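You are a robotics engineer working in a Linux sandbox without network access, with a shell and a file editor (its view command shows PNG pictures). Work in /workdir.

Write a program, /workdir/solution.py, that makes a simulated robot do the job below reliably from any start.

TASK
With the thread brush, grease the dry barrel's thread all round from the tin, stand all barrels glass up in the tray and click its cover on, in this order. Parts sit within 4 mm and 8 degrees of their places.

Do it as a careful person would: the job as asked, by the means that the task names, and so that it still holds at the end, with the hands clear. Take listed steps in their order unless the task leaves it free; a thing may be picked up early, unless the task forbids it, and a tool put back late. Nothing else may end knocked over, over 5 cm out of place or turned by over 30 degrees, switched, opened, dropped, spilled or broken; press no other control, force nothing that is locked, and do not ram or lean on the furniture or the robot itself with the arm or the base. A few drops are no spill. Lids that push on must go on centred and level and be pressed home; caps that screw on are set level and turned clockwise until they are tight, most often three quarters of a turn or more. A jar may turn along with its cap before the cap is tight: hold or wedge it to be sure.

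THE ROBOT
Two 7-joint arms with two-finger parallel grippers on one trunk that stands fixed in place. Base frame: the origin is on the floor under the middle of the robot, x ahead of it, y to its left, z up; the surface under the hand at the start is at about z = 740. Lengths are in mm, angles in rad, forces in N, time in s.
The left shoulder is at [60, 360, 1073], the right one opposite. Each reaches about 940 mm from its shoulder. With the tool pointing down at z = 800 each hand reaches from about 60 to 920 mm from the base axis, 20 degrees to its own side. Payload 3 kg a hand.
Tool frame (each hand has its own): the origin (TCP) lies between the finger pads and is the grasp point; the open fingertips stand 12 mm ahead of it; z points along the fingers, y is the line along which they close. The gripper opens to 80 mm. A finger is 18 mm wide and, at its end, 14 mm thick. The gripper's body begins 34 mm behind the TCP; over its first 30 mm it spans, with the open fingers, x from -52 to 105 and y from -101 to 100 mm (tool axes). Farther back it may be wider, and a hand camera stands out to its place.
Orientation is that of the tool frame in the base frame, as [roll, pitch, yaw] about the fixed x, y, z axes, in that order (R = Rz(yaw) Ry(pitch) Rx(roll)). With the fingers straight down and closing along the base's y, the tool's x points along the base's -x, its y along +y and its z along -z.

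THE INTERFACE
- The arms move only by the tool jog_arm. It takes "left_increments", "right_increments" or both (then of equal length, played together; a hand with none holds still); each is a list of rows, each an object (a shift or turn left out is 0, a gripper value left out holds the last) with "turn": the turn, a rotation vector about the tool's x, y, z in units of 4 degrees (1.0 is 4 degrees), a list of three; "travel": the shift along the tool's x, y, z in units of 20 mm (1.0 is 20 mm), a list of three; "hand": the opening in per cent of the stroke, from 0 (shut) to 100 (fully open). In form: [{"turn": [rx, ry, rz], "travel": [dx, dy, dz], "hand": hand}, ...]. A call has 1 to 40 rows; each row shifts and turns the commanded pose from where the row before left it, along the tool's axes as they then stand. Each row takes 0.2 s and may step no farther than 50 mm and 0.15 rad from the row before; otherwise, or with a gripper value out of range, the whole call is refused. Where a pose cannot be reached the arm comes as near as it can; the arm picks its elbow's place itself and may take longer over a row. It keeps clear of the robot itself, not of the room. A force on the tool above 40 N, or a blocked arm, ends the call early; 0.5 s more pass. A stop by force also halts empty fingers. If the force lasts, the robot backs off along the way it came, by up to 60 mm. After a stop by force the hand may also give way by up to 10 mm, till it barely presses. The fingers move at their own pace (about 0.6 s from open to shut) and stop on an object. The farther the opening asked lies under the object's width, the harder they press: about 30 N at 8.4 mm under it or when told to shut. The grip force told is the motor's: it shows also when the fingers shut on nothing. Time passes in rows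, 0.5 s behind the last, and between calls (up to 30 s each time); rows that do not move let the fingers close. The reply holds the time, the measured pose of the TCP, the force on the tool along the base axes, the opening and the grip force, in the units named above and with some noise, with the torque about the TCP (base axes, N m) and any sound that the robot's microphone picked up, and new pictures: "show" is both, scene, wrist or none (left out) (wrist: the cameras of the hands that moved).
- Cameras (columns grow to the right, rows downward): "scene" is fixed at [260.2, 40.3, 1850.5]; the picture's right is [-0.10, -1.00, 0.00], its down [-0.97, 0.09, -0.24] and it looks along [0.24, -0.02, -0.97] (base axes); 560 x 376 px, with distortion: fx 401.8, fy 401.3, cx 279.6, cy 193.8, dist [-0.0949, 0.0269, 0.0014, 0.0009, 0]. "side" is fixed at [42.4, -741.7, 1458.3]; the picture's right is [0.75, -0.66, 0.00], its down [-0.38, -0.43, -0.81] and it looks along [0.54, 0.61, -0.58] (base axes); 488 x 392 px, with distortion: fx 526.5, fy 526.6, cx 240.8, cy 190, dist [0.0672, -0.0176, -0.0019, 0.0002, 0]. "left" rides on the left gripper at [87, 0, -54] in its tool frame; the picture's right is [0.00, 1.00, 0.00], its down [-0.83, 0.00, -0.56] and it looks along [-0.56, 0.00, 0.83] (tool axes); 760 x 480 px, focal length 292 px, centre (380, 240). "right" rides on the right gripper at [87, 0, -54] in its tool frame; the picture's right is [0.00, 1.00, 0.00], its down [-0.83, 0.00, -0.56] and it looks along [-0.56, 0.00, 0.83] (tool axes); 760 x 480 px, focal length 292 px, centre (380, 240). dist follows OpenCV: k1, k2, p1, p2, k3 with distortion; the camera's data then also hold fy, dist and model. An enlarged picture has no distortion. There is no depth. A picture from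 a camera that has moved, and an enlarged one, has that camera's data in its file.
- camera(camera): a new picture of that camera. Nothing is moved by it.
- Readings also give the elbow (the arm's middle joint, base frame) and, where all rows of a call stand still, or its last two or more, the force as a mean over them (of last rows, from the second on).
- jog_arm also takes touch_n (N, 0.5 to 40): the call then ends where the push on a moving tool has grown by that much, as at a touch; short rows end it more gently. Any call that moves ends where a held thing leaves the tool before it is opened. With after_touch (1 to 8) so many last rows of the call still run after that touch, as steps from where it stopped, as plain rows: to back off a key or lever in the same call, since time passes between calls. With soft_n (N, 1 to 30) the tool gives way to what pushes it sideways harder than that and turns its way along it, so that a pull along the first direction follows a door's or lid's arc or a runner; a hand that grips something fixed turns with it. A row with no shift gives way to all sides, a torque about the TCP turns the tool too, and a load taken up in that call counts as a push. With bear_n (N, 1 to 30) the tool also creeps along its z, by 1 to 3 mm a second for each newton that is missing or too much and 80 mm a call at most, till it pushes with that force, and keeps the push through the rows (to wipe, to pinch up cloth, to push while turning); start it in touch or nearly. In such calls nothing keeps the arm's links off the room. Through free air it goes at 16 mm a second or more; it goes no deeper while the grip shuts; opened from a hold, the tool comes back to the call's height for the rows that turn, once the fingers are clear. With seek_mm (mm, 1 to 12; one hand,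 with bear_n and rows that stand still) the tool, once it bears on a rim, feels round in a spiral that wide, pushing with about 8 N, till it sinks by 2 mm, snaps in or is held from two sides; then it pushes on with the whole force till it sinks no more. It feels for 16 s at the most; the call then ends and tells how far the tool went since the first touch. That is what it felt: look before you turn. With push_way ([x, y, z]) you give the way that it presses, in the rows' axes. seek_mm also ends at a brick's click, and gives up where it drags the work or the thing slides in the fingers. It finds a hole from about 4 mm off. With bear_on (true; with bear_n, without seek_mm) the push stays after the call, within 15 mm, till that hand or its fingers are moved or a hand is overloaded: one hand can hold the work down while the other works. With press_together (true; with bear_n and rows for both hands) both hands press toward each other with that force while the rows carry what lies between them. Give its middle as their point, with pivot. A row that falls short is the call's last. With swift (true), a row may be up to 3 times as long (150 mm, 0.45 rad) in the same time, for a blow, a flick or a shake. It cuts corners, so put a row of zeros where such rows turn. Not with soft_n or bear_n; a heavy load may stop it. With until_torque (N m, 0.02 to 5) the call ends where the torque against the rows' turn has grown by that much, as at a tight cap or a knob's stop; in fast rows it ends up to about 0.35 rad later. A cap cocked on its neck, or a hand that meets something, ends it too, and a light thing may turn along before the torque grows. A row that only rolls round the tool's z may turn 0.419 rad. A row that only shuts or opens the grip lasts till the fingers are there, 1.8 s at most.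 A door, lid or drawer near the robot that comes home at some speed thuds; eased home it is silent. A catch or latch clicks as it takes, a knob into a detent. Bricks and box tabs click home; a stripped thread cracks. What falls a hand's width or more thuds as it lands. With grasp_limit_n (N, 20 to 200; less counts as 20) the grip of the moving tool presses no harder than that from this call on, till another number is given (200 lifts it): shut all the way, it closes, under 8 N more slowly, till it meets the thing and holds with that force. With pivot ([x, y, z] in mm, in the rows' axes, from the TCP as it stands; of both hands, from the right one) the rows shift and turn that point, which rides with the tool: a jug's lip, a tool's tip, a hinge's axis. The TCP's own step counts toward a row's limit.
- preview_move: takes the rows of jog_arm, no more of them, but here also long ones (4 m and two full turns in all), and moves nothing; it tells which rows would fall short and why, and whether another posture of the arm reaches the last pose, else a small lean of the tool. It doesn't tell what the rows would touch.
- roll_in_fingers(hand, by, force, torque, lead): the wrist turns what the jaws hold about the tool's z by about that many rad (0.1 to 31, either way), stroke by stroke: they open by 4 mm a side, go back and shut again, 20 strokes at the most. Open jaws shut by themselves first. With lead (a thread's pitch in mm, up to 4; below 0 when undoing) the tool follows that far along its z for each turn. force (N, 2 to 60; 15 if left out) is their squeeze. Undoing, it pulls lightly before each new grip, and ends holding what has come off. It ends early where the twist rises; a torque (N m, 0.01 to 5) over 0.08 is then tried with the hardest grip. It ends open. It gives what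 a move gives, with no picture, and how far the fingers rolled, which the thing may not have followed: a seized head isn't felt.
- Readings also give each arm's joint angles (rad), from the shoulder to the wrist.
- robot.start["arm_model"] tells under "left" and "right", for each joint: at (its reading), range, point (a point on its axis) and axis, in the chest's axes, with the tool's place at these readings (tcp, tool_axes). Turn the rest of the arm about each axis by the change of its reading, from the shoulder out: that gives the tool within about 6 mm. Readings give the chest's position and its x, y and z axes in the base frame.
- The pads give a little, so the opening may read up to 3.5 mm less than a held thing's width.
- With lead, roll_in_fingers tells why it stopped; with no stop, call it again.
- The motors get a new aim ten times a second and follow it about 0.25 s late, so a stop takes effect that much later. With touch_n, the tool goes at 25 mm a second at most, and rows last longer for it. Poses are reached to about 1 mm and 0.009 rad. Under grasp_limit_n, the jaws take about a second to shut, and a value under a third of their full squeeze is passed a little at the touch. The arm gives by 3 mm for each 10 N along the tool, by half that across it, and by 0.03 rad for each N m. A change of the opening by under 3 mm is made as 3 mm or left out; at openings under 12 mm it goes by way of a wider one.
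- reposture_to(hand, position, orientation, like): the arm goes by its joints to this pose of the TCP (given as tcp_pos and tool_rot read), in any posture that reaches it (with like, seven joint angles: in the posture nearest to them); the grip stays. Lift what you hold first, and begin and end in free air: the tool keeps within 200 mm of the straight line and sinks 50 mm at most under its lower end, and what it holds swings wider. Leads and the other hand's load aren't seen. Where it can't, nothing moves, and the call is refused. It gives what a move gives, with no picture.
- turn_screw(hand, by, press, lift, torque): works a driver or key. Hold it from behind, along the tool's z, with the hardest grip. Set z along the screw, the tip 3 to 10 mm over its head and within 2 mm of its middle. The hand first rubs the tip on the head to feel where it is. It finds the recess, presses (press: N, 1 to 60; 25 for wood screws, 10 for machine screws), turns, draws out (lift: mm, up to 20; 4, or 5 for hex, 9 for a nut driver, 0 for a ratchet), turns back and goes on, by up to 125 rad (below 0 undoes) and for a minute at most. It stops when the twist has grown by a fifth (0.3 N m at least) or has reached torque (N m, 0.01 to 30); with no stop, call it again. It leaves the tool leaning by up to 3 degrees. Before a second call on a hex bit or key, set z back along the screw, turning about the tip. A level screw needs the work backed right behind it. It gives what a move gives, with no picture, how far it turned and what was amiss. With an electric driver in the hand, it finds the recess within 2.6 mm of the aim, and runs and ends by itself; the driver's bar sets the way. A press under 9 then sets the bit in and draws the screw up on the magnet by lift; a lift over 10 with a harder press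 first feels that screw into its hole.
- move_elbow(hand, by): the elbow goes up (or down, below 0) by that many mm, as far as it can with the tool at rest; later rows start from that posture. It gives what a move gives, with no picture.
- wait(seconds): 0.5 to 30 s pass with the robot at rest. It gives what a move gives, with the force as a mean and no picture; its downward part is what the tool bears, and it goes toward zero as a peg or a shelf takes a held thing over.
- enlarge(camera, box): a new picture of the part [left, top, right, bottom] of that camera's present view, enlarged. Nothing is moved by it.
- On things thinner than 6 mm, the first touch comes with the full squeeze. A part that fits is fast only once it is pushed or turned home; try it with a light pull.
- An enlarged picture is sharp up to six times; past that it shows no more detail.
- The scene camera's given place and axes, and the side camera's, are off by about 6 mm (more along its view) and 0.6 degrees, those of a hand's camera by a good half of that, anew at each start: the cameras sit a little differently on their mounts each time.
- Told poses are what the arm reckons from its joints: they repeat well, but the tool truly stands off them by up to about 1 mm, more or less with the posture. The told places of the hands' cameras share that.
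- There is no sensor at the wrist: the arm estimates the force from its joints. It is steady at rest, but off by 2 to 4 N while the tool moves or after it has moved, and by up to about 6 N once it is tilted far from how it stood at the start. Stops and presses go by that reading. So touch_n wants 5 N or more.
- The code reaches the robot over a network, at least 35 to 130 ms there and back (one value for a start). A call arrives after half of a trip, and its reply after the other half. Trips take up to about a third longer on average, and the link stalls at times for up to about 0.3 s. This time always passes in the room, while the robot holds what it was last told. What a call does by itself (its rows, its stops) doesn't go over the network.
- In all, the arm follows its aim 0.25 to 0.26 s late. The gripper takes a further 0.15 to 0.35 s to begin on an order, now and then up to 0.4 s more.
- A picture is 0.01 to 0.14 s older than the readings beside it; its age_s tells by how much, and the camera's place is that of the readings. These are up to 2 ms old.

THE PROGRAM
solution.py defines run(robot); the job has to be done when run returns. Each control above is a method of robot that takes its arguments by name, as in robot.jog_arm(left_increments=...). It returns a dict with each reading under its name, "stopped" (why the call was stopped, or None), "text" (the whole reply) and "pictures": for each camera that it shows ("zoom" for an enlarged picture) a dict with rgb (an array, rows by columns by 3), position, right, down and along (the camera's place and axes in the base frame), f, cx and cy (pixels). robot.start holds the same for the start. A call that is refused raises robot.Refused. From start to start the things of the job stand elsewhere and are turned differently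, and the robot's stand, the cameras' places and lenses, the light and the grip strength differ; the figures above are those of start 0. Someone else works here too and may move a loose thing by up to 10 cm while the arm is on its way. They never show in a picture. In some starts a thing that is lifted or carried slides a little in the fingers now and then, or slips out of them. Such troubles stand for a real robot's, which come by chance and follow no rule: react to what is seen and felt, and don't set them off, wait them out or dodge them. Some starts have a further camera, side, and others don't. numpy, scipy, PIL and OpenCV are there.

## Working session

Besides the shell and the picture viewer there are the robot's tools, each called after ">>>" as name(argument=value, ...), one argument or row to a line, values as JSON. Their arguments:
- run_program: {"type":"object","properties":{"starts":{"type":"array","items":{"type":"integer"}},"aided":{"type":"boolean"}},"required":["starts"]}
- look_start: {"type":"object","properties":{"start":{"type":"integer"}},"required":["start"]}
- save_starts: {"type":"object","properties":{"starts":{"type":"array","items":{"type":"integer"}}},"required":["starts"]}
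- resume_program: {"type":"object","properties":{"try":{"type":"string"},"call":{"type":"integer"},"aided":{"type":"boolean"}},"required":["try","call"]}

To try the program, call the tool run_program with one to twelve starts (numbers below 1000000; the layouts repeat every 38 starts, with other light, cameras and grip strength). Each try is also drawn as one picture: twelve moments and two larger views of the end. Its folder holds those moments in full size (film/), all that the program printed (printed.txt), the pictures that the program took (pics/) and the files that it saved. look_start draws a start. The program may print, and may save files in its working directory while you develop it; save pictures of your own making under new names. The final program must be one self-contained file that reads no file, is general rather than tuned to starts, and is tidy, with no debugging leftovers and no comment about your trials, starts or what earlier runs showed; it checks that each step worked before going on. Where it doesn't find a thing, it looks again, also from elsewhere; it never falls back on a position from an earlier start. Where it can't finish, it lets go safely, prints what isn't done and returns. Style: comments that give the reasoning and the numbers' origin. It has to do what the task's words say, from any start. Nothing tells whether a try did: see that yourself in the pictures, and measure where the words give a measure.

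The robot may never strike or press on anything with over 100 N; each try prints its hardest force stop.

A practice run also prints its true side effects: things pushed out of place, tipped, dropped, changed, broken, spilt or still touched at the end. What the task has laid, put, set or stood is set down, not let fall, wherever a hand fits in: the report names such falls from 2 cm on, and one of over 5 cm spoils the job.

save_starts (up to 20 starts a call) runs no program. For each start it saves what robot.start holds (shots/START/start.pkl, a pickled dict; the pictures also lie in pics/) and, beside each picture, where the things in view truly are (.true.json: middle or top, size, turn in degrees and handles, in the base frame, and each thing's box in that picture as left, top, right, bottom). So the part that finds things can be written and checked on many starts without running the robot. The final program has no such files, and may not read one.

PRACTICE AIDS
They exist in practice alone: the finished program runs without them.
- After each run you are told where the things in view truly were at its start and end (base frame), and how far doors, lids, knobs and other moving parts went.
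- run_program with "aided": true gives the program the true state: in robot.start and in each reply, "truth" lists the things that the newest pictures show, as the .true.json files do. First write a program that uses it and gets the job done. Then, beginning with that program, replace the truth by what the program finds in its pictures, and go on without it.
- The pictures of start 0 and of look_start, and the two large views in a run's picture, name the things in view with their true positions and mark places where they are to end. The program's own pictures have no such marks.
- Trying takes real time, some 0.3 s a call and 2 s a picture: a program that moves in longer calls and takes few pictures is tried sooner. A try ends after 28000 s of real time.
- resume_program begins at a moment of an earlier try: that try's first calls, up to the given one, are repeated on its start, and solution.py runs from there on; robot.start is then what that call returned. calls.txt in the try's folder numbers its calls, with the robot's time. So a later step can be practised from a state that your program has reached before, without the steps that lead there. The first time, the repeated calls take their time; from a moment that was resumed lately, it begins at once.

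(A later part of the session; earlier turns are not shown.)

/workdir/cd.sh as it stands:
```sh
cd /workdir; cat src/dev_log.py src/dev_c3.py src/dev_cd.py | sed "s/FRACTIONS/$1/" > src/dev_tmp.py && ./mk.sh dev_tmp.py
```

```bash
cd /workdir && cat src/10_head.py src/20_arm.py src/70_job.py
```

```text
"""Grease the dry barrel's thread, stand all eight barrels in the tray and click its cover on.

1. Both hand cameras survey the bench. Things are found by colour, then placed by fitting their
   outlines; the same pictures show how the cameras sit on their mounts.
2. The left hand holds the dry barrel by its collar and rolls it past the brush, which the right
   hand dips in the tin before each stroke. Close pictures then check the coat all round.
3. Each barrel is lowered into a pocket by touch. One that lies, or is awkward to reach, is first
   stood on the mat.
4. The cover is laid on by touch and pressed till it clicks.

Every step checks its result. If it fails, the hands are emptied, the bench is surveyed anew and
the job goes on from what is seen there. Lengths are in mm, angles in rad and forces in N.
"""
from collections import namedtuple
from contextlib import suppress
from functools import lru_cache
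from itertools import product

import cv2
import numpy as np
from scipy.ndimage import map_coordinates
from scipy.optimize import least_squares, minimize
from scipy.spatial.transform import Rotation

UP = np.array([0.0, 0.0, 1.0])


class Trouble(Exception):
    """A step did not work; whoever catches this looks again and retries."""


def unit(v):
    v = np.asarray(v, float)
    return v / (np.linalg.norm(v, axis=-1, keepdims=True) + 1e-12)


def heading(angle):
    return np.array([np.cos(angle), np.sin(angle), 0.0])


def wrap(angle, period=2 * np.pi):
    return (angle + period / 2) % period - period / 2


def apart(a, b):
    """Distance in the plane of the bench."""
    return np.linalg.norm(np.asarray(a)[..., :2] - np.asarray(b)[..., :2], axis=-1)

# --------------------------------------------------------------------------
# The arms
# --------------------------------------------------------------------------
# A pose is (x, y, z, yaw, lean, side). With all angles 0 the fingers point down and the camera
# is on the robot's side. Yaw gives the heading, the way that the camera looks; lean tips the
# fingers toward the heading. Yaw is never wrapped, since the wrist cannot turn for ever.
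FINGERS_DOWN = np.diag([-1.0, 1.0, -1.0])
# The hand camera in the tool frame, and its focal length and picture size, from the robot's description.
CAMERA_AT = np.array([87.0, 0.0, -54.0])
CAMERA_AXES = np.array([[0, 1, 0], [-0.8272, 0, -0.5619], [-0.5619, 0, 0.8272]]).T
CAMERA_F, CAMERA_SIZE = 292.0, np.array([760, 480])


def pose(place, yaw=0.0, lean=0.0):
    """One pose, or one for each of many yaws."""
    return np.stack(np.broadcast_arrays(*place[:3], yaw, lean, 0.0), -1).astype(float)


def axes(q):
    """The tool's axes (as columns) of one pose or of many."""
    return Rotation.from_euler('ZYX', q[..., 3:] * [1, -1, 1]).as_matrix() @ FINGERS_DOWN


def to_room(q, points):
    return points @ np.swapaxes(axes(q), -1, -2) + q[..., None, :3]


def to_tool(q, points):
    return (points - q[:3]) @ axes(q)


def moved(q, shift):
    return q + np.concatenate([shift, np.zeros_like(shift)], -1)


def at_height(q, z):
    return moved(q, (z - q[..., 2:3]) * UP)


def pose_for(place, in_tool, yaw, lean):
    """The pose that brings a point riding with the tool to the given place."""
    q = pose(place, yaw, lean)
    return moved(q, -axes(q) @ in_tool)


def path_through(poses, step, turn):
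    """Poses after the first along straight legs, no farther apart than step mm and turn rad."""
    path = []
    for a, b in zip(poses, poses[1:]):
        n = int(np.ceil(max(np.linalg.norm((b - a)[:3]) / step, np.abs((b - a)[3:]).sum() / turn, 1e-6)))
        path += [a + (b - a) * (i + 1) / n for i in range(n)]
    return path


class Arm:
    """One arm with its hand and camera. q is its pose; load is what it holds, or None."""

    def __init__(self, robot, name):
        self.robot, self.name, self.sign = robot, name, 1 if name == 'left' else -1
        self.shoulder = np.array([60.0, 360.0 * self.sign, 1073.0])
        self.park_pose = pose((380, 480 * self.sign, 1020))  # beside the mat, out of the other arm's way
        self.mount_error = np.zeros(6)  # of the camera: a shift in mm and a turn in degrees
        self.load = None
        self.missed = []  # poses that it failed to get to
        self.reply = robot.start
        self.q = np.zeros(6)
        self.q = self.measured()

    def reading(self, what):
        return np.array(self.reply[f'{self.name}_{what}'], float)

    def measured(self, among=None):
        """The measured pose, its yaw counted like that of the nearest pose among those given."""
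        turn = Rotation.from_euler('xyz', self.reading('tool_rot')).as_matrix() @ FINGERS_DOWN
        q = np.r_[self.reading('tcp_pos'), Rotation.from_matrix(turn).as_euler('ZYX') * [1, -1, 1]]
        near = min(among or [self.q], key=lambda p: np.linalg.norm(p[:3] - q[:3]) + 50 * abs(wrap(p[3] - q[3])))
        q[3] = near[3] + wrap(q[3] - near[3])
        return q

    def width(self):
        return float(self.reading('gripper_width'))

    def clicked(self):
        return any('heard' in line and ('snap' in line or 'click' in line) for line in self.reply['text'].splitlines())

    def bearing(self, place):
        d = np.asarray(place)[..., :2] - self.shoulder[:2]
        return np.arctan2(d[..., 1], d[..., 0])

    def yaws(self, place):
        """Headings that the wrist can take over this place; its range is lopsided."""
        return self.bearing(place) - self.sign * np.arange(-1.8, 3.45, 0.13)

    def ease(self, qs):
        """How far inside the arm's range each pose lies: below 0 is out of it, 1 is comfortable.

        Link lengths and joint ranges are those of robot.start['arm_model']. The elbow is taken as straight
        above the line from shoulder to wrist; the arm picks its own, so preview_move has the last word."""
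        qs = np.atleast_2d(qs)
        tool = axes(qs)
        z = tool[..., 2]
        flange = qs[:, :3] - 207 * z
        forearm = unit(flange - self.shoulder)
        for _ in range(4):
            out = unit(forearm - z * np.sum(forearm * z, 1, keepdims=True))
            line = flange - 88 * out - self.shoulder
            span = np.linalg.norm(line, axis=1)
            cosine = (span ** 2 + 392.8 ** 2 - 326.6 ** 2) / (2 * span * 392.8)
            dip = (np.arccos(np.clip(cosine, -1, 1)) + 0.212)[:, None]
            line = unit(line)
            forearm = line * np.cos(dip) - unit(UP - line * line[:, 2:]) * np.sin(dip)
        bend = np.arctan2(np.sum(forearm * out, 1), np.sum(forearm * z, 1))
        roll = np.arctan2(np.sum(out * tool[..., 1], 1), -np.sum(out * tool[..., 0], 1))
        nominal = self.bearing(qs) - qs[:, 3]
        roll = self.sign * (nominal + wrap(roll - nominal))
        # The limits: full stretch (719 mm) less a margin, a wrist so straight that it would flip over,
        # both ends of the last joint, and a folded elbow.
        return np.min([(711 - span) / 25, (bend - 0.25) / 0.25, (3.5 - roll) / 0.4, (roll + 1.93) / 0.4,
                       (span - 250) / 50, np.ones(len(qs))], axis=0)

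    def rows(self, path):
        """The path in jog_arm's units of 20 mm and 4 degrees."""
        rows = []
        for a, b in zip([self.q] + path, path):
            turn = Rotation.from_matrix(axes(a).T @ axes(b)).as_rotvec()
            rows.append({'travel': (to_tool(a, b[:3]) / 20).tolist(), 'turn': (np.degrees(turn) / 4).tolist()})
        return rows

    def can_follow(self, *poses):
        rows = self.rows(path_through([self.q, *poses], 250, 0.7))
        try:
            return 'every row is in reach' in self.robot.preview_move(**{self.name + '_increments': rows})['text']
        except self.robot.Refused:
            return False

    def go(self, *poses, opening=None, step=40, turn=0.14, rest=1, **options):
        """Move through the poses, then stand still for some rows; returns whether the tool got there.

        Rows count from the commanded pose, which is not told: self.q is its estimate. The measured
        pose strays from it by 0.5 mm and 0.005 rad, so it only partly corrects the estimate."""
        path = path_through([self.q, *poses], step, turn)
        path += [path[-1] if path else self.q] * rest
        while path:
            part, path = path[:40], path[40:]
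            rows = self.rows(part)
            if opening is not None:
                rows[0]['hand'] = opening / 0.8  # from mm to per cent of 80 mm
            self.reply = self.robot.jog_arm(**{self.name + '_increments': rows}, **options)
            if self.reply['stopped'] or 'out of reach' in self.reply['text']:
                self.q = self.measured([self.q] + part)
                if not self.reply['stopped']:
                    self.missed += poses[-1:]
                return False
            self.q = part[-1] + (self.measured(part[-1:]) - part[-1]) * np.repeat([0.7, 0.4], 3)
        return True

    def move(self, *poses, **options):
        if not self.go(*poses, **options):
            raise Trouble(f"the {self.name} arm did not get there ({self.reply['stopped'] or 'out of reach'})")

    def raise_elbow(self):
        """The elbow swivels of itself over many moves, and may end up in the other arm's way."""
        with suppress(self.robot.Refused):
            for _ in range(3):
                height = self.reading('elbow')[2]
                if height < self.shoulder[2] + 292:  # the upper arm is 327 mm long
                    self.reply = self.robot.move_elbow(hand=self.name, by=150)
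                if self.reading('elbow')[2] < height + 3:
                    break

    def unwind(self):
        """Round trips wind joints 1 and 3 against each other till the shoulder flips, which turns the elbow
        toward the other arm. Go by the joints to the same pose, fingers down; this may dip the tool by 50 mm."""
        j = self.reading('joint angles')
        if abs(j[2]) > 0.25:  # the arm leaves up to 0.15 itself
            like = [j[0] + j[2], j[1] * np.cos(j[2]), 0.0, j[3], 0.0, j[5], j[6] + j[4]]
            with suppress(self.robot.Refused):
                self.reply = self.robot.reposture_to(
                    hand=self.name, position=self.q[:3].tolist(), like=[float(angle) for angle in like],
                    orientation=Rotation.from_matrix(axes(self.q)).as_euler('xyz').tolist())
                self.q = self.measured()
        self.raise_elbow()

    def seek(self, force, radius):
        """Press straight down and feel round in a spiral till the load sinks into its place."""
        self.go(rest=5, bear_n=force, seek_mm=radius, push_way=(-UP @ axes(self.q)).tolist())
        self.q = self.measured()

    def look(self):
        return View(self.robot.camera(camera=self.name)['pictures'][self.name], self)

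    def look_closely(self, place, size):
        """An enlarged picture of so many mm round a place."""
        d = (to_tool(self.q, place) - CAMERA_AT) @ CAMERA_AXES
        corners = CAMERA_SIZE / 2 + CAMERA_F * (d[:2] + [[-size / 2], [size / 2]]) / d[2]
        box = corners.clip(0, CAMERA_SIZE).round().astype(int).ravel().tolist()
        return View(self.robot.enlarge(camera=self.name, box=box)['pictures']['zoom'], self)



# --------------------------------------------------------------------------
# The job
# --------------------------------------------------------------------------
# The brush is held 140 mm from its tip, the hand leaning 22 degrees: the wrist can then both
# point it steeply into the tin and hold it nearly level.
BRUSH_GRIP, BRUSH_LEAN = -35.0, np.radians(22)
# The left hand rolls between these yaws, a good half turn with its camera turned away from the
# right hand. Brushed from both sides, the thread is then passed all round with some overlap.
ROLL = (0.6, -3.0)
FOOT_UNDER_HAND = TIPS_OVER_FOOT + 12  # the fingertips stand 12 mm ahead of the TCP
# The tuft covers half of the thread's 15 mm at a time. These heights of its tip over the foot are the
# middles of the two halves; the upper has 0.7 mm more, so that the tuft gets well clear of the lower.
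THREAD_ROWS = (8.7, 17.0)
BARREL_HELD, BRUSH_HELD, COVER_HELD = 23.0, 7.5, 21.5  # what the opening reads: the pads give about 1 mm
HIGH_HOVER = HOVER + 15  # brush and cover are long, and may droop in the fingers
PATIENCE = 14  # fresh starts without any progress; greasing is long, and a barrel may slip often in it


def working_grip(brush):
    return pose(brush.at(BRUSH_GRIP), brush.yaw, BRUSH_LEAN)


class Job:
    """The steps, and what is known of how far they have got."""

    def __init__(self, robot):
        self.robot = robot
        self.left, self.right = self.arms = [Arm(robot, 'left'), Arm(robot, 'right')]
        self.scene = None
        self.greased = self.cover_is_on = self.closed = False
        self.work_place = self.foot = None  # of the left hand and of its barrel while that is brushed
        self.brush_line = None  # the held brush's grip and tip in the tool frame
        self.rows_to_brush, self.rows_brushed, self.coats = list(THREAD_ROWS), 0, 0
        self.dip_depth = 2.5  # shallow, since pushing on the tuft turns the brush in the fingers

    # ---- moving ----------------------------------------------------------
    def other(self, arm):
        return self.left if arm is self.right else self.right

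    def travel(self, arm, goal, **options):
        """Rise clear of everything and go to a raised pose; near the other hand, go straight and don't turn."""
        def stand_off(q):  # each hand reaches about 105 mm from its TCP
            return moved(q, [0, arm.sign * max(0, 240 - apart(q, self.other(arm).q)), 0])
        start = at_height(arm.q, max(arm.q[2], HOVER))
        if arm.q[2] < HOVER - 30:  # in a call of its own, since the arm cuts corners
            arm.move(start, step=15, rest=0)
        way = self.scene.route(arm, stand_off(start), stand_off(goal), arm.load) if self.scene else []
        arm.move(start, stand_off(start), *way, goal, **options)

    def park(self, arm):
        if np.linalg.norm((arm.q - arm.park_pose)[:3]) > 20:
            self.travel(arm, at_height(arm.park_pose, max(HOVER + 60, arm.q[2])), rest=0)
            arm.move(arm.park_pose)
            arm.unwind()

    def first_feasible(self, plans):
        """The cheapest plan that the arm itself says it can follow, the other arm drawn aside."""
        for plan in sorted(plans, key=lambda plan: plan.cost)[:25]:
            self.park(self.other(plan.arm))
            way = [at_height(plan.arm.q, max(plan.arm.q[2], HOVER))]
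            for q in [plan.put] if plan.arm.load else [plan.take, plan.put]:
                way += self.scene.route(plan.arm, way[-1], at_height(q, HOVER)) + [q, at_height(q, HOVER)]
            if plan.arm.can_follow(*way):
                return plan
        raise Trouble('no way to reach it')

    def holds(self, arm):
        return arm.load is not None and abs(arm.width() - arm.load.width) < 2.5

    def check_hold(self, arm):
        if not self.holds(arm):
< truncated lines 320-505 >
...   return
            self.deliver(plan)
        raise Trouble('the dry barrel is out of reach')

    def look_at_brush(self, arm, q, opening):
        """Look at the brush from this pose, and make sure that it lies where it is thought to."""
        self.travel(arm, q, opening=opening)
        brush = self.scene.brush.seen_in(arm.look())
        if brush is None:
            raise Trouble('the brush is not where it should be')
        return brush

    def tidy_brush(self):
        """Lay the brush back on its rest, with either hand, if it has fallen or been moved."""
        scene = self.scene
        if scene.brush_is_home():
            return
        _, arm, take, put, _ = self.first_feasible(scene.carries(self.arms, scene.brush, [(scene.brush_home, 0)], 10))
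        self.look_at_brush(arm, at_height(take, HOVER), SLIM)
        self.take(arm, scene.brush, take, BRUSH_HELD, HIGH_HOVER)
        arm.load = arm.load._replace(back_to=put)
        self.lay_brush_down(arm)

    def lay_brush_down(self, arm):
        self.put_back(arm)
        self.look_at_brush(arm, arm.q, 80)

    def make_room_for_brush(self):
        """Stand a barrel elsewhere if it is where the hand must go to take the brush."""
        hand = to_room(working_grip(self.scene.brush), hand_points(SLIM))
        for barrel in self.scene.barrels:
            if barrel.distance(hand).min() < 2:
                plan = self.first_feasible(self.scene.stagings(self.arms, barrel))
                self.take_barrel(plan.arm, barrel, plan.take)
                self.deliver(plan)

    def take_brush(self):
        arm, brush = self.right, self.scene.brush
        # Seen from across, both of its ends are equally near the camera, which places it best.
        brush = self.look_at_brush(arm, pose((*brush.place[:2], HIGH_HOVER), brush.yaw - np.pi / 2), SLIM)
        q = working_grip(brush)
        self.travel(arm, at_height(q, HIGH_HOVER))
        self.take(arm, brush, q, BRUSH_HELD, HIGH_HOVER)
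        self.note_brush_line(to_tool(q, brush.at([BRUSH_GRIP, BRUSH_HALF])))

    def note_brush_line(self, line):
        """Note how the brush lies in the hand, and with it the pose that lays it level on its rest."""
        self.brush_line, home = line, self.scene.brush_home
        q = self.brush_pose(home.ends[1], np.arcsin(home.axis[2]), home.yaw)
        q[4] = min(q[4], BRUSH_LEAN + 0.2)  # keeps the camera off the mat; the rest levels a drooping brush
        self.right.load = self.right.load._replace(back_to=q)

    def brush_pose(self, tip, elevation, yaw=np.pi / 2):
        """The right hand's pose that puts the brush's tip there, pointing up by the elevation."""
        grip, end = self.brush_line
        way = unit(end - grip)
        return pose_for(tip, end, yaw, elevation + np.arctan2(way[2], -way[0]))

    def roll_to(self, yaw, turn=0.4):
        self.left.move(pose(self.work_place, yaw), turn=turn)
        self.check_hold(self.left)

    def nearer_first(self, rolls):
        return sorted(rolls, key=lambda roll: abs(roll - self.left.q[3]))

    def measure_brush(self):
        """Show the brush to the left camera from both sides, for it pivots in the fingers under 3 N.

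        Returns the tuft's blue as a share of its green."""
        arm = self.right
        self.left.raise_elbow()
        arm.raise_elbow()
        self.travel(arm, self.brush_pose(self.foot + [0, -40, 10], 0.05))
        self.check_hold(arm)
        views = []
        for roll in self.nearer_first(ROLL):
            self.roll_to(roll)
            views.append(self.left.look())
        line = find_held_brush(views, to_room(arm.q, self.brush_line))
        if line is None:
            raise Trouble('the brush is not to be seen in the hand')
        self.note_brush_line(to_tool(arm.q, line))
        # Making up for more than 7 degrees would bring the right hand into the left one's sweep,
        # or its camera down among the things on the mat.
        if abs(self.brush_pose(self.foot, 0)[4] - BRUSH_LEAN) > 0.12:
            raise Trouble('the brush has turned in the fingers')
        # Whatever error the camera has, it shifts the barrel as it does the tuft.
        self.foot = self.work_place - (FOOT_UNDER_HAND + find_slide(views, self.left.load.points)) * UP
        tuft = line[1] - np.arange(3, 12)[:, None] * unit(line[1] - line[0])
        return mean([mean(view.sample('blue', tuft)) for view in views])

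    def dip(self):
        """Find the tin again and dip the tuft into its middle at 45 degrees, which clears the rim."""
        arm, tin = self.right, self.scene.tin
        viewpoint = pose(tin.place + [-60, 10, 135], np.pi / 2)
        self.travel(arm, moved(viewpoint, [0, -30, 50]))  # with room under the tuft, and the left hand well clear
        arm.unwind()
        arm.move(viewpoint)
        if not tin.refine([arm.look()]):
            raise Trouble('the tin is not where it was')
        above = self.brush_pose(tin.place + 60 * UP, -0.78)
        arm.move(above, moved(above, -35 * UP), rest=0)
        arm.go(moved(above, (GREASE_LEVEL - self.dip_depth - 60) * UP), step=3, rest=2, touch_n=10)
        arm.move(above, rest=0)

    def load_brush(self):
        """Dip till the tuft is cream: its blue is 0.6 of its green when dry, and 0.8 with grease on."""
        for _ in range(3):
            self.dip()
            if self.measure_brush() > 0.68:
                return
            self.dip_depth = min(self.dip_depth + 2, 7)
        raise Trouble('the brush takes up no grease')

    def stroke(self, side, row):
        """Lay the tuft's side against the thread and roll the barrel past it, to and fro."""
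        def beside(gap, past, height=row):  # 8 degrees upward keeps the right hand under the left one's sweep
            return self.brush_pose(self.foot + [side * gap, past, height], 0.14)

        def force_at(gap, height):
            self.right.move(beside(gap, 5, height), step=8, rest=3)
            return -side * self.right.reply['left_wrist_force'][0]
        # The roll that pulls along the brush draws the tuft down by about 1.5 mm, so it comes last and higher.
        start, end = ROLL[::side]
        self.roll_to(start)
        self.right.move(beside(24, -30), beside(24, 5), step=5, rest=0, touch_n=15)
        try:
            for roll, height in ((end, row), (start, row + 1.5)):
                # The tuft touches at 17 mm from the axis and gives by 0.6 N/mm. It needs about 3 N to stay
                # in touch all the way round, which the left arm reads well while it rests.
                free, gap = force_at(24, height), 13.0
                while (push := force_at(gap, height) - free) < 2.6 and gap > 9.5:
                    gap -= min((3.2 - push) / 0.6, 2)
                if push < 1.5:
                    raise Trouble('the brush does not touch the thread')
                self.roll_to(roll, turn=0.11)
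        finally:
            self.right.move(beside(24, 5), beside(24, -30), rest=0)
        self.check_hold(self.right)

    def thin_rows(self):
        """Turn the barrel before the right camera, which keeps clear of the left hand's sweep."""
        self.travel(self.right, pose(self.foot + [0, -150, 15], np.pi / 2, 0.52), opening=80)
        views = []
        for roll in np.linspace(*self.nearer_first((1.2, -3.7)), 5):
            self.roll_to(roll)
            views.append(self.right.look_closely(self.foot + 14 * UP, 70))
        # An even coat reads about 0.9 and a thin patch under 0.8. Light alone may pull the reading down, so
        # less is asked from the fourth coat on. A bare patch reads under 0.3; it calls for both rows,
        # since a half that is all bare can't be told from the foot or the collar.
        self.coats += 1
        readings, enough = thinnest_coats(views, self.foot), np.clip(0.97 - 0.05 * self.coats, 0.6, 0.82)
        return [row for row, reading in zip(THREAD_ROWS, readings) if reading < enough or readings.min() < 0.3]

    def grease(self):
        """Brush the rows that are still to do, lay the brush back, check the coat and set the barrel down."""
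        scene = self.scene
        self.make_room_for_brush()
        self.work_place = scene.work_place()
        self.take_dry_barrel()
        self.travel(self.left, pose(self.work_place, ROLL[0]))
        self.foot = self.work_place - FOOT_UNDER_HAND * UP
        if self.rows_to_brush:
            self.take_brush()
            self.measure_brush()
            while self.rows_to_brush:
                for side in (-1, 1):
                    self.load_brush()
                    # The tip's height is known to 2 mm, so after a thin coat another height is tried.
                    self.stroke(side, self.rows_to_brush[0] - 2 * (self.coats % 2))
                self.rows_to_brush.pop(0)
                self.rows_brushed += 1
            self.lay_brush_down(self.right)
        self.rows_to_brush = self.thin_rows()
        if self.rows_to_brush:
            self.left.missed.append(self.left.load.back_to)  # another grip puts the thin patch elsewhere in the roll
            raise Trouble('the thread is not greased all round')
        self.greased = True
        self.park(self.right)
        barrel = self.left.load.thing
        results = scene.pockets(self.arms) + scene.stands(barrel)
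        self.deliver(self.first_feasible(scene.deliveries(self.left, barrel, self.left.load.back_to, results)))

    # ---- the cover -------------------------------------------------------
    def look_round(self, arm, thing):
        views = []
        for q in self.scene.viewpoints(arm, thing):
            self.travel(arm, q, opening=80)
            views.append(arm.look())
        return views

    def take_cover(self):
        """Measure tray and cover with the hand that is to join them, take the cover, and return the plan."""
        scene = self.scene
        arm = self.first_feasible(plan for arm in self.arms for plan in scene.cover_plans(arm)).arm
        views = self.look_round(arm, scene.tray)
        if glass_in_pockets(views, scene.tray).min() < 0.4:
            raise Trouble('a pocket shows no glass')
        if not scene.tray.refine(scene.hide_seated(views)):
            raise Trouble('the tray is not where it was')
        if not scene.cover.refine(self.look_round(arm, scene.cover)):
            raise Trouble('the cover is not where it was')
        plan = self.first_feasible(scene.cover_plans(arm))
        self.travel(arm, at_height(plan.take, HOVER), opening=WIDE)
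        if not scene.cover.is_in_place([arm.look()]):
            raise Trouble('the cover has been moved')
        self.take(arm, scene.cover, plan.take, COVER_HELD, HIGH_HOVER)
        return plan

    def lay_cover_on(self, arm, put):
        """Lower the cover onto the tray by touch; it doesn't matter if it slips out once it is over it."""
        try:
            self.travel(arm, at_height(put, HIGH_HOVER))
            self.check_hold(arm)
            self.check_tray(arm, 0)
            arm.move(moved(put, 16 * UP), step=5, touch_n=9, rest=0)
            arm.go(moved(put, -2 * UP), step=2, touch_n=8)
        except Trouble:
            if self.holds(arm) or apart(arm.q, put) > 15:
                raise

    def regrip_cover(self, arm, put):
        """Feel for its top with open fingers and take its ridge anew; the hand's height then tells the cover's."""
        arm.move(opening=60, rest=4)
        arm.go(at_height(arm.q, put[2] - 5), step=2, touch_n=8)
        arm.move(moved(arm.measured(), 2 * UP))
        arm.move(opening=0, rest=6)
        self.check_hold(arm)

    def close_tray(self):
        _, arm, _, put, _ = self.take_cover()

        def rides_high(by):
            return not self.closed and arm.measured()[2] > put[2] + by
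        self.lay_cover_on(arm, put)
        # Within 2.5 mm of its place the cover drops over the tray and rests about 1 mm short of home.
        # If it seems higher it has either slid in the fingers or landed on the tray's top, where
        # pressing would wedge it: then feel for the place first.
        if rides_high(1.8) or not self.holds(arm):
            self.regrip_cover(arm, put)
        if rides_high(2.1):
            arm.seek(25, 6)
            self.closed = arm.clicked()
        if rides_high(2.8):
            arm.move(at_height(arm.q, HIGH_HOVER + 10), step=10)
            raise Trouble('the cover does not go over the tray')
        # It clicks at 10 to 20 N; the second push stays under the arm's limit of 40.
        for force in (24, 37):
            if not self.closed:
                arm.go(at_height(arm.q, put[2] - 22), step=1.5, touch_n=force)
                self.closed = arm.clicked()
        # Clicked or not, it is not lifted again now, for the tray could come with it.
        self.cover_is_on = True
        arm.go(at_height(arm.q, put[2]), step=3)
        self.release(arm)

    # ---- the whole -------------------------------------------------------
    def work(self):
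        """Do what is left, in the task's order. A barrel may need three carries: laid, stood and seated."""
        self.tidy_brush()
        if not self.greased:
            self.grease()
        for _ in range(3 * len(POCKETS)):
            if self.scene.barrels:
                self.seat_next()
        self.close_tray()

    def seated_count(self):
        return self.scene.filled.sum() if self.scene else 0

    def progress(self):
        """Rows count for four coats only, so that brushing in vain comes to an end."""
        return self.greased + self.seated_count() + min(self.rows_brushed, 4 * len(THREAD_ROWS))

    def undone(self):
        steps = [(self.greased, 'greasing the dry barrel'),
                 (self.seated_count() == len(POCKETS), 'standing all barrels in the tray'),
                 (self.closed, 'clicking the cover on'),
                 (not self.scene or self.scene.brush_is_home(), 'laying the brush back on its rest')]
        return [step for done, step in steps if not done]


def run(robot):
    job = Job(robot)
    # Whatever goes wrong, the answer is the same: empty the hands, look at everything anew, go on.
    # A ValueError comes from a fit that has found nothing in its picture to go by.
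    setbacks = (Trouble, robot.Refused, ValueError)
    stuck, best = 0, job.progress()
    while stuck < PATIENCE and not job.cover_is_on:
        try:
            job.clear_hands()
            job.survey((0, 20, -20)[stuck % 3])
            job.work()
        except setbacks as trouble:
            print('Starting over from a fresh look:', trouble)
        stuck, best = (0, job.progress()) if job.progress() > best else (stuck + 1, best)
    try:
        job.clear_hands()
    except setbacks as trouble:
        print('The arms could not be drawn aside:', trouble)
        for arm in job.arms:
            with suppress(*setbacks):
                job.let_go(arm)
    print('Not done: ' + ', '.join(job.undone()) if job.undone() else 'The job is done.')
```

```bash
cd /workdir && cat src/60_scene.py
```

```text
# --------------------------------------------------------------------------
# What is where, and which hand takes it how
# --------------------------------------------------------------------------
# Things are carried low: at HOVER a held barrel's foot is 15 mm over the tallest thing, a seated barrel.
HOVER = MAT + 90
TIPS_OVER_FOOT = 23.0  # keeps the fingers 3 mm above the thread and 5 mm above the tray
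WIDE, NARROW = 37, 32  # openings round a barrel; the narrow one fits between pockets 45 mm apart
SLIM = 17  # the opening round the brush
PAD = np.array([0.0, 0.0, 4.0])  # the middle of the finger pads
NO_WAY = 100.0  # the cost of a pose that is out of reach or would hit something

# What a hand holds: its outline in the tool frame, the pose that puts it back, the opening that it gives.
Load = namedtuple('Load', 'thing points back_to width')
# A hand takes a thing in one pose and puts it down in another; result is the thing as it then lies.
Plan = namedtuple('Plan', 'cost arm take put result')


def yaws_along(axis, half_turns):
    """The yaws that head along the axis, or with one half turn against it."""
    return np.arctan2(axis[1], axis[0]) + np.pi * np.arange(half_turns - 2, 3, 2)


def extra_width(rod, q):
    """How much wider than usual a barrel is between the fingers: not at all, unless it is taken by its ends."""
    return (BARREL_HEIGHT - 2 * BARREL_RADIUS) * (abs(rod.axis @ axes(q)[:, 1]) > 0.7)


class Scene:
    """All that a survey shows. previous is the scene of the survey before it, if there was one."""

    def __init__(self, views, arms, previous):
        self.mat = find_mat(views)
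        self.tray = self.mat and next(tray_places(views, self.mat), None)
        if self.tray is None:
            raise Trouble('the tray is not to be seen')
        doubt = 0.1 if previous else 1  # the first survey, with all barrels out, shows the mounts best
        calibrate(arms, views, [self.tray], doubt)
        self.tray.refine(views)
        self.mat = find_mat(views)
        self.filled = glass_in_pockets(views, self.tray) > 0.4
        self.hide_seated(views)
        taken = (self.tray.distance(GRID) < 8) | (self.mat.distance(GRID) > 150)
        taken |= Backdrop(views, self.mat, [self.tray]).distance(GRID) < 4
        taken |= GRID[..., 0] < self.mat.points()[:, 0].min() - 35  # the bench's front edge
        self.barrels = find_barrels(views, self.mat, taken, np.sum(~self.filled))
        calibrate(arms, views, [self.tray] + [barrel for barrel in self.barrels if barrel.upright], doubt)
        if not self.tray.refine(views):
            raise Trouble('the tray is not to be seen')
        for barrel in self.barrels:
            barrel.refine(views)
        self.missing = np.sum(~self.filled) - len(self.barrels)
        self.stray = find_stray(views, self.tray, self.filled) if self.missing else None
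        self.tin = likeliest(tin_places(views, self.mat), views)
        self.cover = likeliest(cover_places(views, self.mat), views)
        self.brush = find_brush(views)
        # What is hidden just now stays an obstacle where it was last seen; it is looked at again before use.
        for name in ('tin', 'cover', 'brush'):
            setattr(self, name, getattr(self, name) or previous and getattr(previous, name))
            if getattr(self, name) is None:
                raise Trouble(f'the {name} is not to be seen')
        home = self.brush_home = previous.brush_home if previous else self.brush
        self.rest = [Thing(shape, (*home.at(along)[:2], MAT), home.yaw) for shape, along in REST]
        self.backdrop = Backdrop(views, self.mat, [self.tray, self.cover])
        # For each cell, how far the mat round it is bare.
        bare = np.nan_to_num(np.fmax.reduce(from_above(views, 'mat', MAT))) > 0.7
        self.bare = cv2.distanceTransform(bare.astype(np.uint8), cv2.DIST_L2, 5) * CELL

    def seated(self, pocket):
        return Barrel(self.tray.at(POCKETS[pocket])[0] + UP * BARREL_HEIGHT / 2, UP)

    def hide_seated(self, views):
        """Seated barrels stick out over the tray's outline and would draw its fit after them."""
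        for view in views:
            for pocket in np.flatnonzero(self.filled):
                view.paint(view.hidden, self.seated(pocket).points(), 2.5)
        return views

    def brush_is_home(self):
        return np.linalg.norm(self.brush.ends - self.brush_home.ends, axis=1).max() < 12

    def things(self):
        seated = [self.seated(pocket) for pocket in np.flatnonzero(self.filled)]
        return [self.tray, self.tin, self.cover, self.brush, *self.rest, *self.barrels, *seated]

    def gaps(self, points, leave_out=()):
        """For each obstacle, its distance from each set of points. Heights are known best, so count double."""
        gaps = [self.backdrop.distance(points).min(-1)]
        heights = points[..., 2].min(0)
        low = points[:, heights < max(HOVER - 25, heights.min() + 1)]
        gaps.append(2 * np.minimum(self.mat.distance(low), low[..., 2] - BENCH).min(-1))
        return np.array(gaps + [thing.distance(low).min(-1) for thing in self.things()
                                if thing not in leave_out and apart(points[:, 0], thing.place).min() < 260])

    def cost(self, arm, qs, opening, leave_out=()):
        """Near 0 for poses with room all round and well within reach; about 1 for 3 mm of room.

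        Under 1.5 mm of room, the error of the survey and of the arm together, a pose is ruled out."""
        ease = np.minimum(arm.ease(qs), arm.ease(at_height(qs, HOVER)))
        cost = np.full(len(qs), NO_WAY)
        fair = ease > -0.6
        if fair.any():
            gaps = self.gaps(to_room(qs[fair], hand_points(opening)), leave_out)
            cost[fair] = np.exp(-3 * ease[fair]) + 4 * np.exp(-gaps.clip(0) / 2.5).sum(0) + NO_WAY * (gaps.min(0) < 1.5)
        for missed in arm.missed:
            cost += 3 * (apart(qs, missed) < 15) * (np.abs(qs[:, 3] - missed[3]) < 0.4)
        return cost + 0.5 * np.abs(qs[:, 4]) + 0.04 * np.abs(qs[:, 3] - arm.bearing(qs) + 0.5 * arm.sign)

    def route(self, arm, start, goal, load=None):
        """The way between two raised poses: straight if that is easy, else drawn in to turn."""
        def drawn_in(q, radius):
            out = q[:2] - arm.shoulder[:2]
            return pose((*(arm.shoulder[:2] + out * min(1, radius / np.linalg.norm(out))), q[2]), q[3])

        def merit(way):
            qs = np.array(path_through([start, *way], 40, 0.2))
            points = hand_points(WIDE) if load is None else np.vstack([hand_points(WIDE), load.points])
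            return min(arm.ease(qs).min(), self.backdrop.distance(to_room(qs, points)).min() / 25, 0.5)
        ways = [[goal]] + [[drawn_in(start, r), drawn_in(goal, r), goal] for r in (740, 660, 580, 500)]
        merits = [merit(way) - 0.02 * i for i, way in enumerate(ways)]
        return ways[int(np.argmax(merits))]

    def viewpoints(self, arm, thing):
        """Three poses that show all of a tray-sized thing, from sides as different as reach allows."""
        qs = np.vstack([pose_for(thing.place, [-back, 0, 190], arm.yaws(thing.place), 0) for back in (50, 100, 150)])
        cost = self.cost(arm, qs, 80) + apart(qs, thing.place) / 100
        off = qs[:, 3] - arm.bearing(thing.place)
        return [qs[np.argmin(cost + 3 * np.abs(off - side))] for side in (-1.5, 0, 1.5)]

    def spots(self, leave_out, count=8):
        """Bare places on the mat to set a barrel down, roomy ones that both hands reach first."""
        places = GRID[::5, ::5][self.bare[::5, ::5] > 24] + MAT * UP
        room = np.min([thing.distance(places) for thing in self.things() if thing is not leave_out], 0)
        merit = np.minimum(room, 70) - apart(places, (580, 0)) / 6 - 1000 * (room < 30)
        spots = []
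        while len(spots) < count and len(merit) and merit.max() > -500:
            spots.append(places[merit.argmax()])
            merit[apart(places, spots[-1]) < 45] = -1000
        return spots

    def work_place(self):
        """Where the left hand holds the barrel for brushing: in easy reach of both arms, a hand's width
        clear of the right one at brush and tin, and over bare mat, where a barrel that slips does no harm."""
        nearest = np.array([540, max(60, self.brush_home.place[1] + 230, self.tin.place[1] + 250), MAT + 108])
        off = GRID - nearest
        merit = np.minimum(self.bare, 40) - apart(GRID, nearest) / 10
        merit[(np.abs(off[..., 0]) > 100) | (off[..., 1] < 0) | (off[..., 1] > 150)] = -NO_WAY
        return GRID.reshape(-1, 3)[merit.argmax()] + nearest[2] * UP

    def opening(self, rod):
        return SLIM if rod is self.brush else NARROW if rod is self.stray else WIDE

    def grips(self, arm, rod, leans):
        """For each lean and place of grip, the best pose to take a barrel or the brush, as (cost, pose)."""
        if abs(rod.axis[2]) > 0.9:
            ways = [(arm.yaws(rod.place), rod.place, TIPS_OVER_FOOT - BARREL_HEIGHT / 2, 0)]
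        else:  # the fingertips go 9.5 mm past the axis, or as far as the ground lets them
            places = rod.at(rod.grips)
            depths = np.maximum(-9.5, ground_under(self.mat, places) + 1.5 - places[:, 2])
            ways = [(yaws_along(rod.axis, k), places[rank], depths[rank], 0.6 * rank)
                    for k in (0, 1) for rank in range(len(places))]
        for lean in leans:
            for yaws, place, tips, extra in ways:
                qs = at_height(pose_for(place, PAD, yaws, lean), place[2] + tips + tip_depth(lean))
                cost = self.cost(arm, qs, self.opening(rod), [rod])
                if cost.min() < NO_WAY:
                    yield cost.min() + extra, qs[cost.argmin()]

    def end_grips(self, arm, barrel):
        """The same for a lying barrel that has rolled against something, so that only its ends are free.

        These are 20 mm wide, so the fingers may stand a little aside or askew; shutting, they turn it square."""
        across = np.cross(barrel.axis, UP)
        yaws = np.r_[yaws_along(across, 0), yaws_along(across, 1)]
        for lean, off, skew in product(np.radians(np.arange(-40, 41, 10)), (0, -4, 4), (0, -0.3, 0.3)):
            qs = pose_for(barrel.place + off * across, PAD, yaws + skew, lean)
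            qs = at_height(qs, barrel.place[2] - 5 + tip_depth(lean))
            cost = self.cost(arm, qs, WIDE + extra_width(barrel, qs[0]), [barrel])
            if cost.min() < NO_WAY:
                yield cost.min() + abs(off) / 8 + 4 * abs(skew), qs[cost.argmin()]

    def deliveries(self, arm, rod, take, results, cost=0.0):
        """Plans to leave a rod, so taken, as one of the results, given as (rod, extra cost)."""
        middle, axis = to_tool(take, rod.place), rod.axis @ axes(take)
        standing = np.arctan2(-axis[0], -axis[2])  # the lean that makes it upright
        for result, extra in results:
            if result.upright:
                yaws, lean = arm.yaws(result.place), standing
            elif extra_width(rod, take):
                yaws, lean = yaws_along(np.cross(result.axis, UP), int(axis[1] < 0)), take[4]
            else:
                yaws, lean = yaws_along(result.axis, int(standing < 0)), standing - np.copysign(np.pi / 2, standing)
            if abs(lean) < 1.15:  # any flatter, the hand's body would be on the mat
                qs = pose_for(result.place, middle, yaws, lean)
                there = self.cost(arm, qs, NARROW + extra_width(rod, take), [rod])
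                if there.min() < NO_WAY:
                    yield Plan(cost + there.min() + extra, arm, take, qs[there.argmin()], result)

    def carries(self, arms, rod, results, step):
        """Such plans for both hands, leaning in steps of so many degrees."""
        return [plan for arm in arms for cost, take in self.grips(arm, rod, np.radians(np.arange(-50, 50, step)))
                for plan in self.deliveries(arm, rod, take, results, cost)]

    def stands(self, barrel):
        """Standing results on the mat; they cost more than a pocket, since the barrel must be taken again."""
        return [(Barrel(spot + UP * BARREL_HEIGHT / 2, UP), 3 + 0.1 * i) for i, spot in enumerate(self.spots(barrel))]

    def pockets(self, arms):
        """The empty pockets as results: far ones first, and last those that overhang the mat."""
        empty = [self.seated(pocket) for pocket in np.flatnonzero(~self.filled)]
        if self.tray.place[2] == MAT:
            empty = [b for b in empty if self.mat.distance(b.place * [1, 1, 0]) < 0] or empty
        far = np.array([min(apart(b.place, arm.shoulder) for arm in arms) for b in empty])
        return list(zip(empty, (far.max() - far) / 100))

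    def layings(self, arms, barrel):
        """Lying results from which it is easy to stand the barrel up; 1.5 mm high, for the fingertips' sake."""
        lying = [Barrel(spot + UP * (BARREL_RADIUS + 1.5), heading(angle))
                 for spot in self.spots(barrel) for angle in np.arange(8) * np.pi / 4]
        results = [(laid, 5 + self.standing_cost(arms, laid)) for laid in lying]
        return sorted(results, key=lambda result: result[1])[:6]

    def stagings(self, arms, barrel):
        """Plans that make the barrel handier: stand it near the middle, or else lay it so that this can be done."""
        plans = self.carries(arms, barrel, self.stands(barrel), 5)
        if not barrel.upright and min([NO_WAY] + [plan.cost for plan in plans]) > 9:
            layings = self.layings(arms, barrel)
            plans += self.carries(arms, barrel, layings, 5)
            plans += [plan for arm in arms for cost, take in self.end_grips(arm, barrel)  # last, to spare the glass
                      for plan in self.deliveries(arm, barrel, take, layings, cost + 6)]
        return plans

    def standing_cost(self, arms, barrel):
        """To stand a barrel up the hand turns by 90 degrees, so it must take it leaning toward the foot."""
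        return min([NO_WAY] + [cost for arm in arms for cost, take in self.grips(arm, barrel, (0.52, -0.87))
                               if axes(take)[:, 2] @ barrel.axis < 0])

    def seatings(self, arms, barrel):
        return self.carries(arms, barrel, self.pockets(arms), 10) if barrel.upright else []

    def cover_plans(self, arm):
        """Plans to take the cover across its ridge, as near the middle as reach allows, and set it on the tray."""
        half_turns, home = np.pi * np.arange(-2, 3), self.tray.place + COVER_HOME * UP
        for lean, off in product(np.radians(np.arange(-40, 40, 5)), (0, -10, 10, -20, 20)):
            takes = pose_for(self.cover.at([off, 0, 0])[0], PAD, self.cover.yaw + half_turns, lean)
            takes = at_height(takes, self.cover.place[2] + COVER[:, 2].max() + 2 + tip_depth(lean))
            for cost, take in zip(self.cost(arm, takes, WIDE, [self.cover]), takes):
                if cost < NO_WAY:
                    puts = pose_for(home, to_tool(take, self.cover.place), self.tray.yaw + half_turns, lean)
                    there = self.cost(arm, puts, WIDE, self.things())
                    if there.min() < NO_WAY:
                        cost += there.min() + abs(off) / 10 + abs(lean)
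                        yield Plan(cost, arm, take, puts[there.argmin()], None)
```

```bash
cd /workdir && sh cd.sh "[0.4]" && sed -n 68,215p src/70_job.py
```

```text
    def holds(self, arm):
        return arm.load is not None and abs(arm.width() - arm.load.width) < 2.5

    def check_hold(self, arm):
        if not self.holds(arm):
            raise Trouble(f'the {arm.name} hand has lost its hold')

    def take(self, arm, thing, q, width, hover=HOVER):
        """Go down round the thing, shut the fingers and lift it; width is what they should then read."""
        if not arm.go(q, step=5, touch_n=10):
            # Touching down up to 4 mm early, as on the hole plate, still leaves a good grip.
            if not arm.reply['stopped'] or arm.measured()[2] > q[2] + 4:
                arm.missed.append(q)
                raise Trouble('the fingers did not get all the way down')
            q = at_height(q, arm.measured()[2] + 1)
            arm.move(q)
        arm.load = Load(thing, to_tool(q, thing.points()), q, width)
        arm.move(opening=0, rest=5)
        self.check_hold(arm)
        arm.move(at_height(q, hover), step=15)
        self.check_hold(arm)

    def lower(self, arm, q):
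        """Lower the load by touch to 1.5 mm past its place; returns how far above that it came to rest."""
        if arm.go(at_height(q, q[2] + 24), step=5, rest=0, touch_n=9):
            arm.go(at_height(q, q[2] - 1.5), step=3, touch_n=8)
        return arm.measured()[2] - q[2]

    def release(self, arm):
        """Open just enough to come free, which keeps the fingers off the neighbours, and rise."""
        arm.go(opening=max(arm.load.width + 9, SLIM), rest=4)
        arm.load = None
        arm.move(at_height(arm.q, HOVER), step=15, rest=0)

    def put_back(self, arm):
        if self.holds(arm):
            q = arm.load.back_to
            self.travel(arm, at_height(q, HIGH_HOVER))
            # At the limit of its reach the arm may fall short on the way down; a little nearer it doesn't.
            for nearer in (0, 6, 12):
                if self.lower(arm, moved(q, -nearer * heading(arm.bearing(q)))) < 3 or arm.reply['stopped']:
                    break
            if arm.load.thing is self.scene.brush:
                self.scene.brush = self.scene.brush_home
        if arm.load:
            self.release(arm)

    def let_go(self, arm):
        """The last resort: set down by touch what is still held, right where it is."""
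        if self.holds(arm):
            arm.go(at_height(arm.q, BENCH + tip_depth(arm.q[4])), step=5, touch_n=8)
        if arm.load:
            self.release(arm)

    def clear_hands(self):
        """Put back whatever is held and draw both arms aside."""
        for arm in (self.right, self.left):
            try:
                self.put_back(arm)
            except Trouble:
                self.let_go(arm)
            self.park(arm)

    # ---- looking ---------------------------------------------------------
    def survey(self, shift):
        """Look at the bench from all round with both hands' cameras; shift moves the viewpoints.

        From 240 mm up, a picture takes in most of the mat. The right hand's last stop shows the bench beside it."""
        self.left.move(pose((400 + 2 * shift, 3 * shift, 1060)), opening=80)
        views = [self.left.look()]
        mat = find_mat(views)
        if mat is None:
            raise Trouble('the mat is not to be seen')
        x, y = mat.place[:2] + [25 - abs(shift), 10 + shift]
        for arm in self.arms:
            s = arm.sign
            stops = [pose((x - 70, y + 100 * s, 990)), pose((x - 40, y + 200 * s, 990), -1.57 * s),
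                     pose((x, y + 110 * s, 990), -3.1 * s)]
            for q in stops + [pose((x - 70, y - 380, 990))] * (arm is self.right):
                arm.go(q, opening=80)
                views.append(arm.look())
            arm.move(arm.park_pose)
            arm.unwind()
        old, self.scene = self.scene, Scene(views, self.arms, self.scene)
        barrels = self.scene.barrels
        if self.scene.stray:
            self.lift_off_tray()
            raise Trouble('a barrel had fallen onto the tray')
        if self.scene.missing:
            raise Trouble(f'{self.scene.missing} of the barrels not seen on the bench or in a pocket')
        if not self.greased:
            if self.scene.filled.any():
                self.unseat(self.scene.filled.argmax())
                raise Trouble('a barrel had got into a pocket before the greasing')
            # A partly greased barrel may look finished, so those known as finished are ruled out first.
            known = [b.place for b in old.barrels if not b.dry] if old and any(b.dry for b in old.barrels) else []
            unknown = [b for b in barrels if all(apart(b.place, place) > 8 for place in known)]
            min(unknown or barrels, key=lambda b: greasiness(views, b.place, b.axis)).dry = True

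    def check_tray(self, arm, trust):
        if not self.scene.tray.is_in_place(self.scene.hide_seated([arm.look()]), trust):
            raise Trouble('the tray has been moved')

    # ---- barrels ---------------------------------------------------------
    def take_barrel(self, arm, barrel, q):
        wider = extra_width(barrel, q)
        self.travel(arm, at_height(q, HOVER), opening=WIDE + wider)
        seen, views = Barrel(barrel.place, barrel.axis), [arm.look()]
        if not seen.refine(views) or apart(seen.place, barrel.place) > 6:
            arm.missed.append(q)  # if it is there after all, another side will show it better
            raise Trouble('a barrel is not where it was')
        if barrel.staged and barrel.upright and seen.is_reversed(views):
            raise Trouble('a barrel has been stood on its glass')
        # One view is good to 1.1 mm and the survey to 0.8 mm; a barrel set down since is less certain.
        shift = (0.7 if barrel.staged else 0.35) * (seen.place - barrel.place)
        q = moved(q, shift)
        q[3] += np.cross(barrel.axis, seen.axis)[2]
        barrel.place, barrel.axis = barrel.place + shift, seen.axis
        arm.move(at_height(q, HOVER), rest=0)
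        self.take(arm, barrel, q, BARREL_HELD + wider)

    def deliver(self, plan):
        """Set the held barrel down as planned: in a pocket, or on the mat to be taken anew."""
        scene, arm, barrel, q = self.scene, plan.arm, plan.arm.load.thing, plan.put
        pocket = next((k for k in range(len(POCKETS)) if apart(scene.seated(k).place, plan.result.place) < 5), None)
        self.travel(arm, at_height(q, HOVER))
        if pocket is not None:
            self.check_tray(arm, 0.4)
            q = moved(q, scene.seated(pocket).place - plan.result.place)
            arm.move(at_height(q, HOVER), rest=0)
        self.check_hold(arm)
        # A pocket has 1.5 mm of play. Its rim stops the foot 18 mm short or the thread 13 mm short, so it
        # may take two searches to get in. A barrel that has slid in the fingers touches down early too.
        height, before = self.lower(arm, q), np.inf
        while pocket is not None and self.holds(arm) and 7 < height < min(before - 2, 30):
            arm.seek(9, 4)
            height, before = arm.q[2] - q[2], height
        self.check_hold(arm)
        if height > 11:
            raise Trouble('a barrel did not go down into its place')
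        self.release(arm)
        if pocket is None:
            barrel.place, barrel.axis, barrel.staged = plan.result.place, plan.result.axis, True
        else:
            scene.filled[pocket] = True
            scene.barrels.remove(barrel)
```

>>> resume_program(
  try="085_start235",
  call=266,
  aided=true,
)

```text
start 235: the program ran to its end; ended at 865 s after 156 calls; force stops 0; side effects: none; picture: runs/086_start235/film.png
truly, at the start (base frame, mm): thread brush middle [470.0, -145.0, 774.0], turned 90.0 degrees; dry barrel middle [673.0, 225.0, 770.0], turned -99.0 degrees; small blister tray middle [647.0, -102.0, 763.0], turned -94.0 degrees; finished barrel middle [688.0, 31.0, 770.0], turned -7.0 degrees; finished barrel middle [737.0, -64.0, 770.0], turned 127.0 degrees; finished barrel middle [558.0, -81.0, 770.0], turned 2.0 degrees; finished barrel middle [505.0, 197.0, 770.0], turned -107.0 degrees; finished barrel middle [536.0, -29.0, 770.0], turned 105.0 degrees; finished barrel middle [489.0, 24.0, 770.0], turned 4.0 degrees; finished barrel middle [564.0, 236.0, 770.0], turned -157.0 degrees; small clear cover middle [539.0, -446.0, 762.0], turned 144.0 degrees; grease tin middle [539.0, -235.0, 762.0], turned -77.0 degrees; lot hole plate middle [595.0, 127.0, 754.0], turned -95.0 degrees; tray leaflet middle [891.0, -68.0, 873.0], turned -91.0 degrees
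truly, at the end (base frame, mm): thread brush middle [469.0, -145.0, 774.0], turned 90.0 degrees; dry barrel middle [674.0, -36.0, 774.0], turned -119.0 degrees; small blister tray middle [647.0, -102.0, 763.0], turned -94.0 degrees; finished barrel middle [623.0, -125.0, 774.0], turned 4.0 degrees; finished barrel middle [620.0, -169.0, 774.0], turned 152.0 degrees; finished barrel middle [665.0, -171.0, 774.0], turned 35.0 degrees; finished barrel middle [629.0, -33.0, 774.0], turned -158.0 degrees; finished barrel middle [669.0, -126.0, 774.0], turned 91.0 degrees; finished barrel middle [671.0, -80.0, 774.0], turned -14.0 degrees; finished barrel middle [626.0, -78.0, 774.0], turned 166.0 degrees; small clear cover middle [580.0, -300.0, 778.0], turned -170.0 degrees; grease tin middle [539.0, -235.0, 762.0], turned -77.0 degrees
```

```bash
cd /workdir && ls runs/086_start235 && cat runs/086_start235/printed.txt | cut -c1-300 | head -60; cat runs/086_start235/out.txt 2>/dev/null | cut -c1-300 | head -80
```

```text
calls.txt
drift.txt
film
film.png
log.json
out.txt
pics
printed.txt
solution.py
   unwind 12 left survey [-0.36, -0.58, 0.0, 2.76, 0.0, 1.01, -0.29] [-0.333, -0.592, -0.028, 2.777, -0.016, 0.956, -0.351] None
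plan 22 t 570 close_tray 0 right 1.0 [541.0, -447.3, 784.8, -0.6, -0.2] [647.5, -101.8, 812.3, 1.5, -0.2]
plan 35 t 603 close_tray 0 right 1.0 [538.2, -447.0, 784.8, -0.6, -0.2] [646.0, -103.1, 812.3, 1.5, -0.2]
DROPPED at [ 5.856e+02 -2.969e+02  8.569e+02  3.000e-01 -2.000e-01  0.000e+00] [{'name': 'small clear cover', 'centre': [580.0, -300.0, 778.0], 'size': [195.0, 105.0, 45.0], 'yaw': -170.0, 'tilt': 18, 'foot_top_z': [740.0, 815.0]}]
Starting over from a fresh look: the right arm did not get there (the held thing left the tool)
   unwind 58 left survey [-0.36, -0.58, 0.0, 2.76, 0.0, 1.02, -0.28] [-0.333, -0.595, -0.028, 2.78, -0.016, 0.953, -0.344] None
   unwind 68 right survey [-0.36, -0.59, 0.0, 2.77, 0.0, 0.97, -0.32] [-0.339, -0.59, -0.023, 2.775, -0.014, 0.958, -0.351] None
plan 69 t 669 close_tray 0 right 1.2 [584.3, -300.0, 784.1, 0.0, -0.1] [647.3, -102.0, 811.6, 1.5, -0.1]
Starting over from a fresh look: the cover is not where it was
   unwind 84 right park [-0.35, -0.58, 0.0, 2.77, 0.0, 0.99, -0.3] [-0.333, -0.592, -0.026, 2.777, -0.016, 0.955, -0.346] None
   unwind 94 left survey [-0.36, -0.59, 0.0, 2.77, 0.0, 0.98, -0.3] [-0.333, -0.592, -0.028, 2.78, -0.014, 0.953, -0.347] None
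plan 104 t 746 close_tray 0 right 1.2 [584.3, -300.0, 784.1, 0.0, -0.1] [647.3, -102.0, 811.6, 1.5, -0.1]
Starting over from a fresh look: the cover is not where it was
   unwind 119 right park [-0.36, -0.58, 0.0, 2.76, 0.0, 1.04, -0.27] [-0.304, -0.595, -0.056, 2.78, -0.038, 0.949, -0.328] None
   unwind 129 left survey [-0.36, -0.58, 0.0, 2.76, 0.0, 1.02, -0.28] [-0.295, -0.595, -0.066, 2.782, -0.044, 0.948, -0.321] None
plan 139 t 824 close_tray 0 right 1.4 [584.3, -300.0, 784.1, 0.0, -0.1] [647.4, -101.9, 811.6, 1.5, -0.1]
Starting over from a fresh look: the cover is not where it was
   unwind 154 right park [-0.36, -0.58, 0.0, 2.76, 0.0, 1.01, -0.29] [-0.339, -0.592, -0.019, 2.779, -0.021, 0.951, -0.34] None
Not done: clicking the cover on
```

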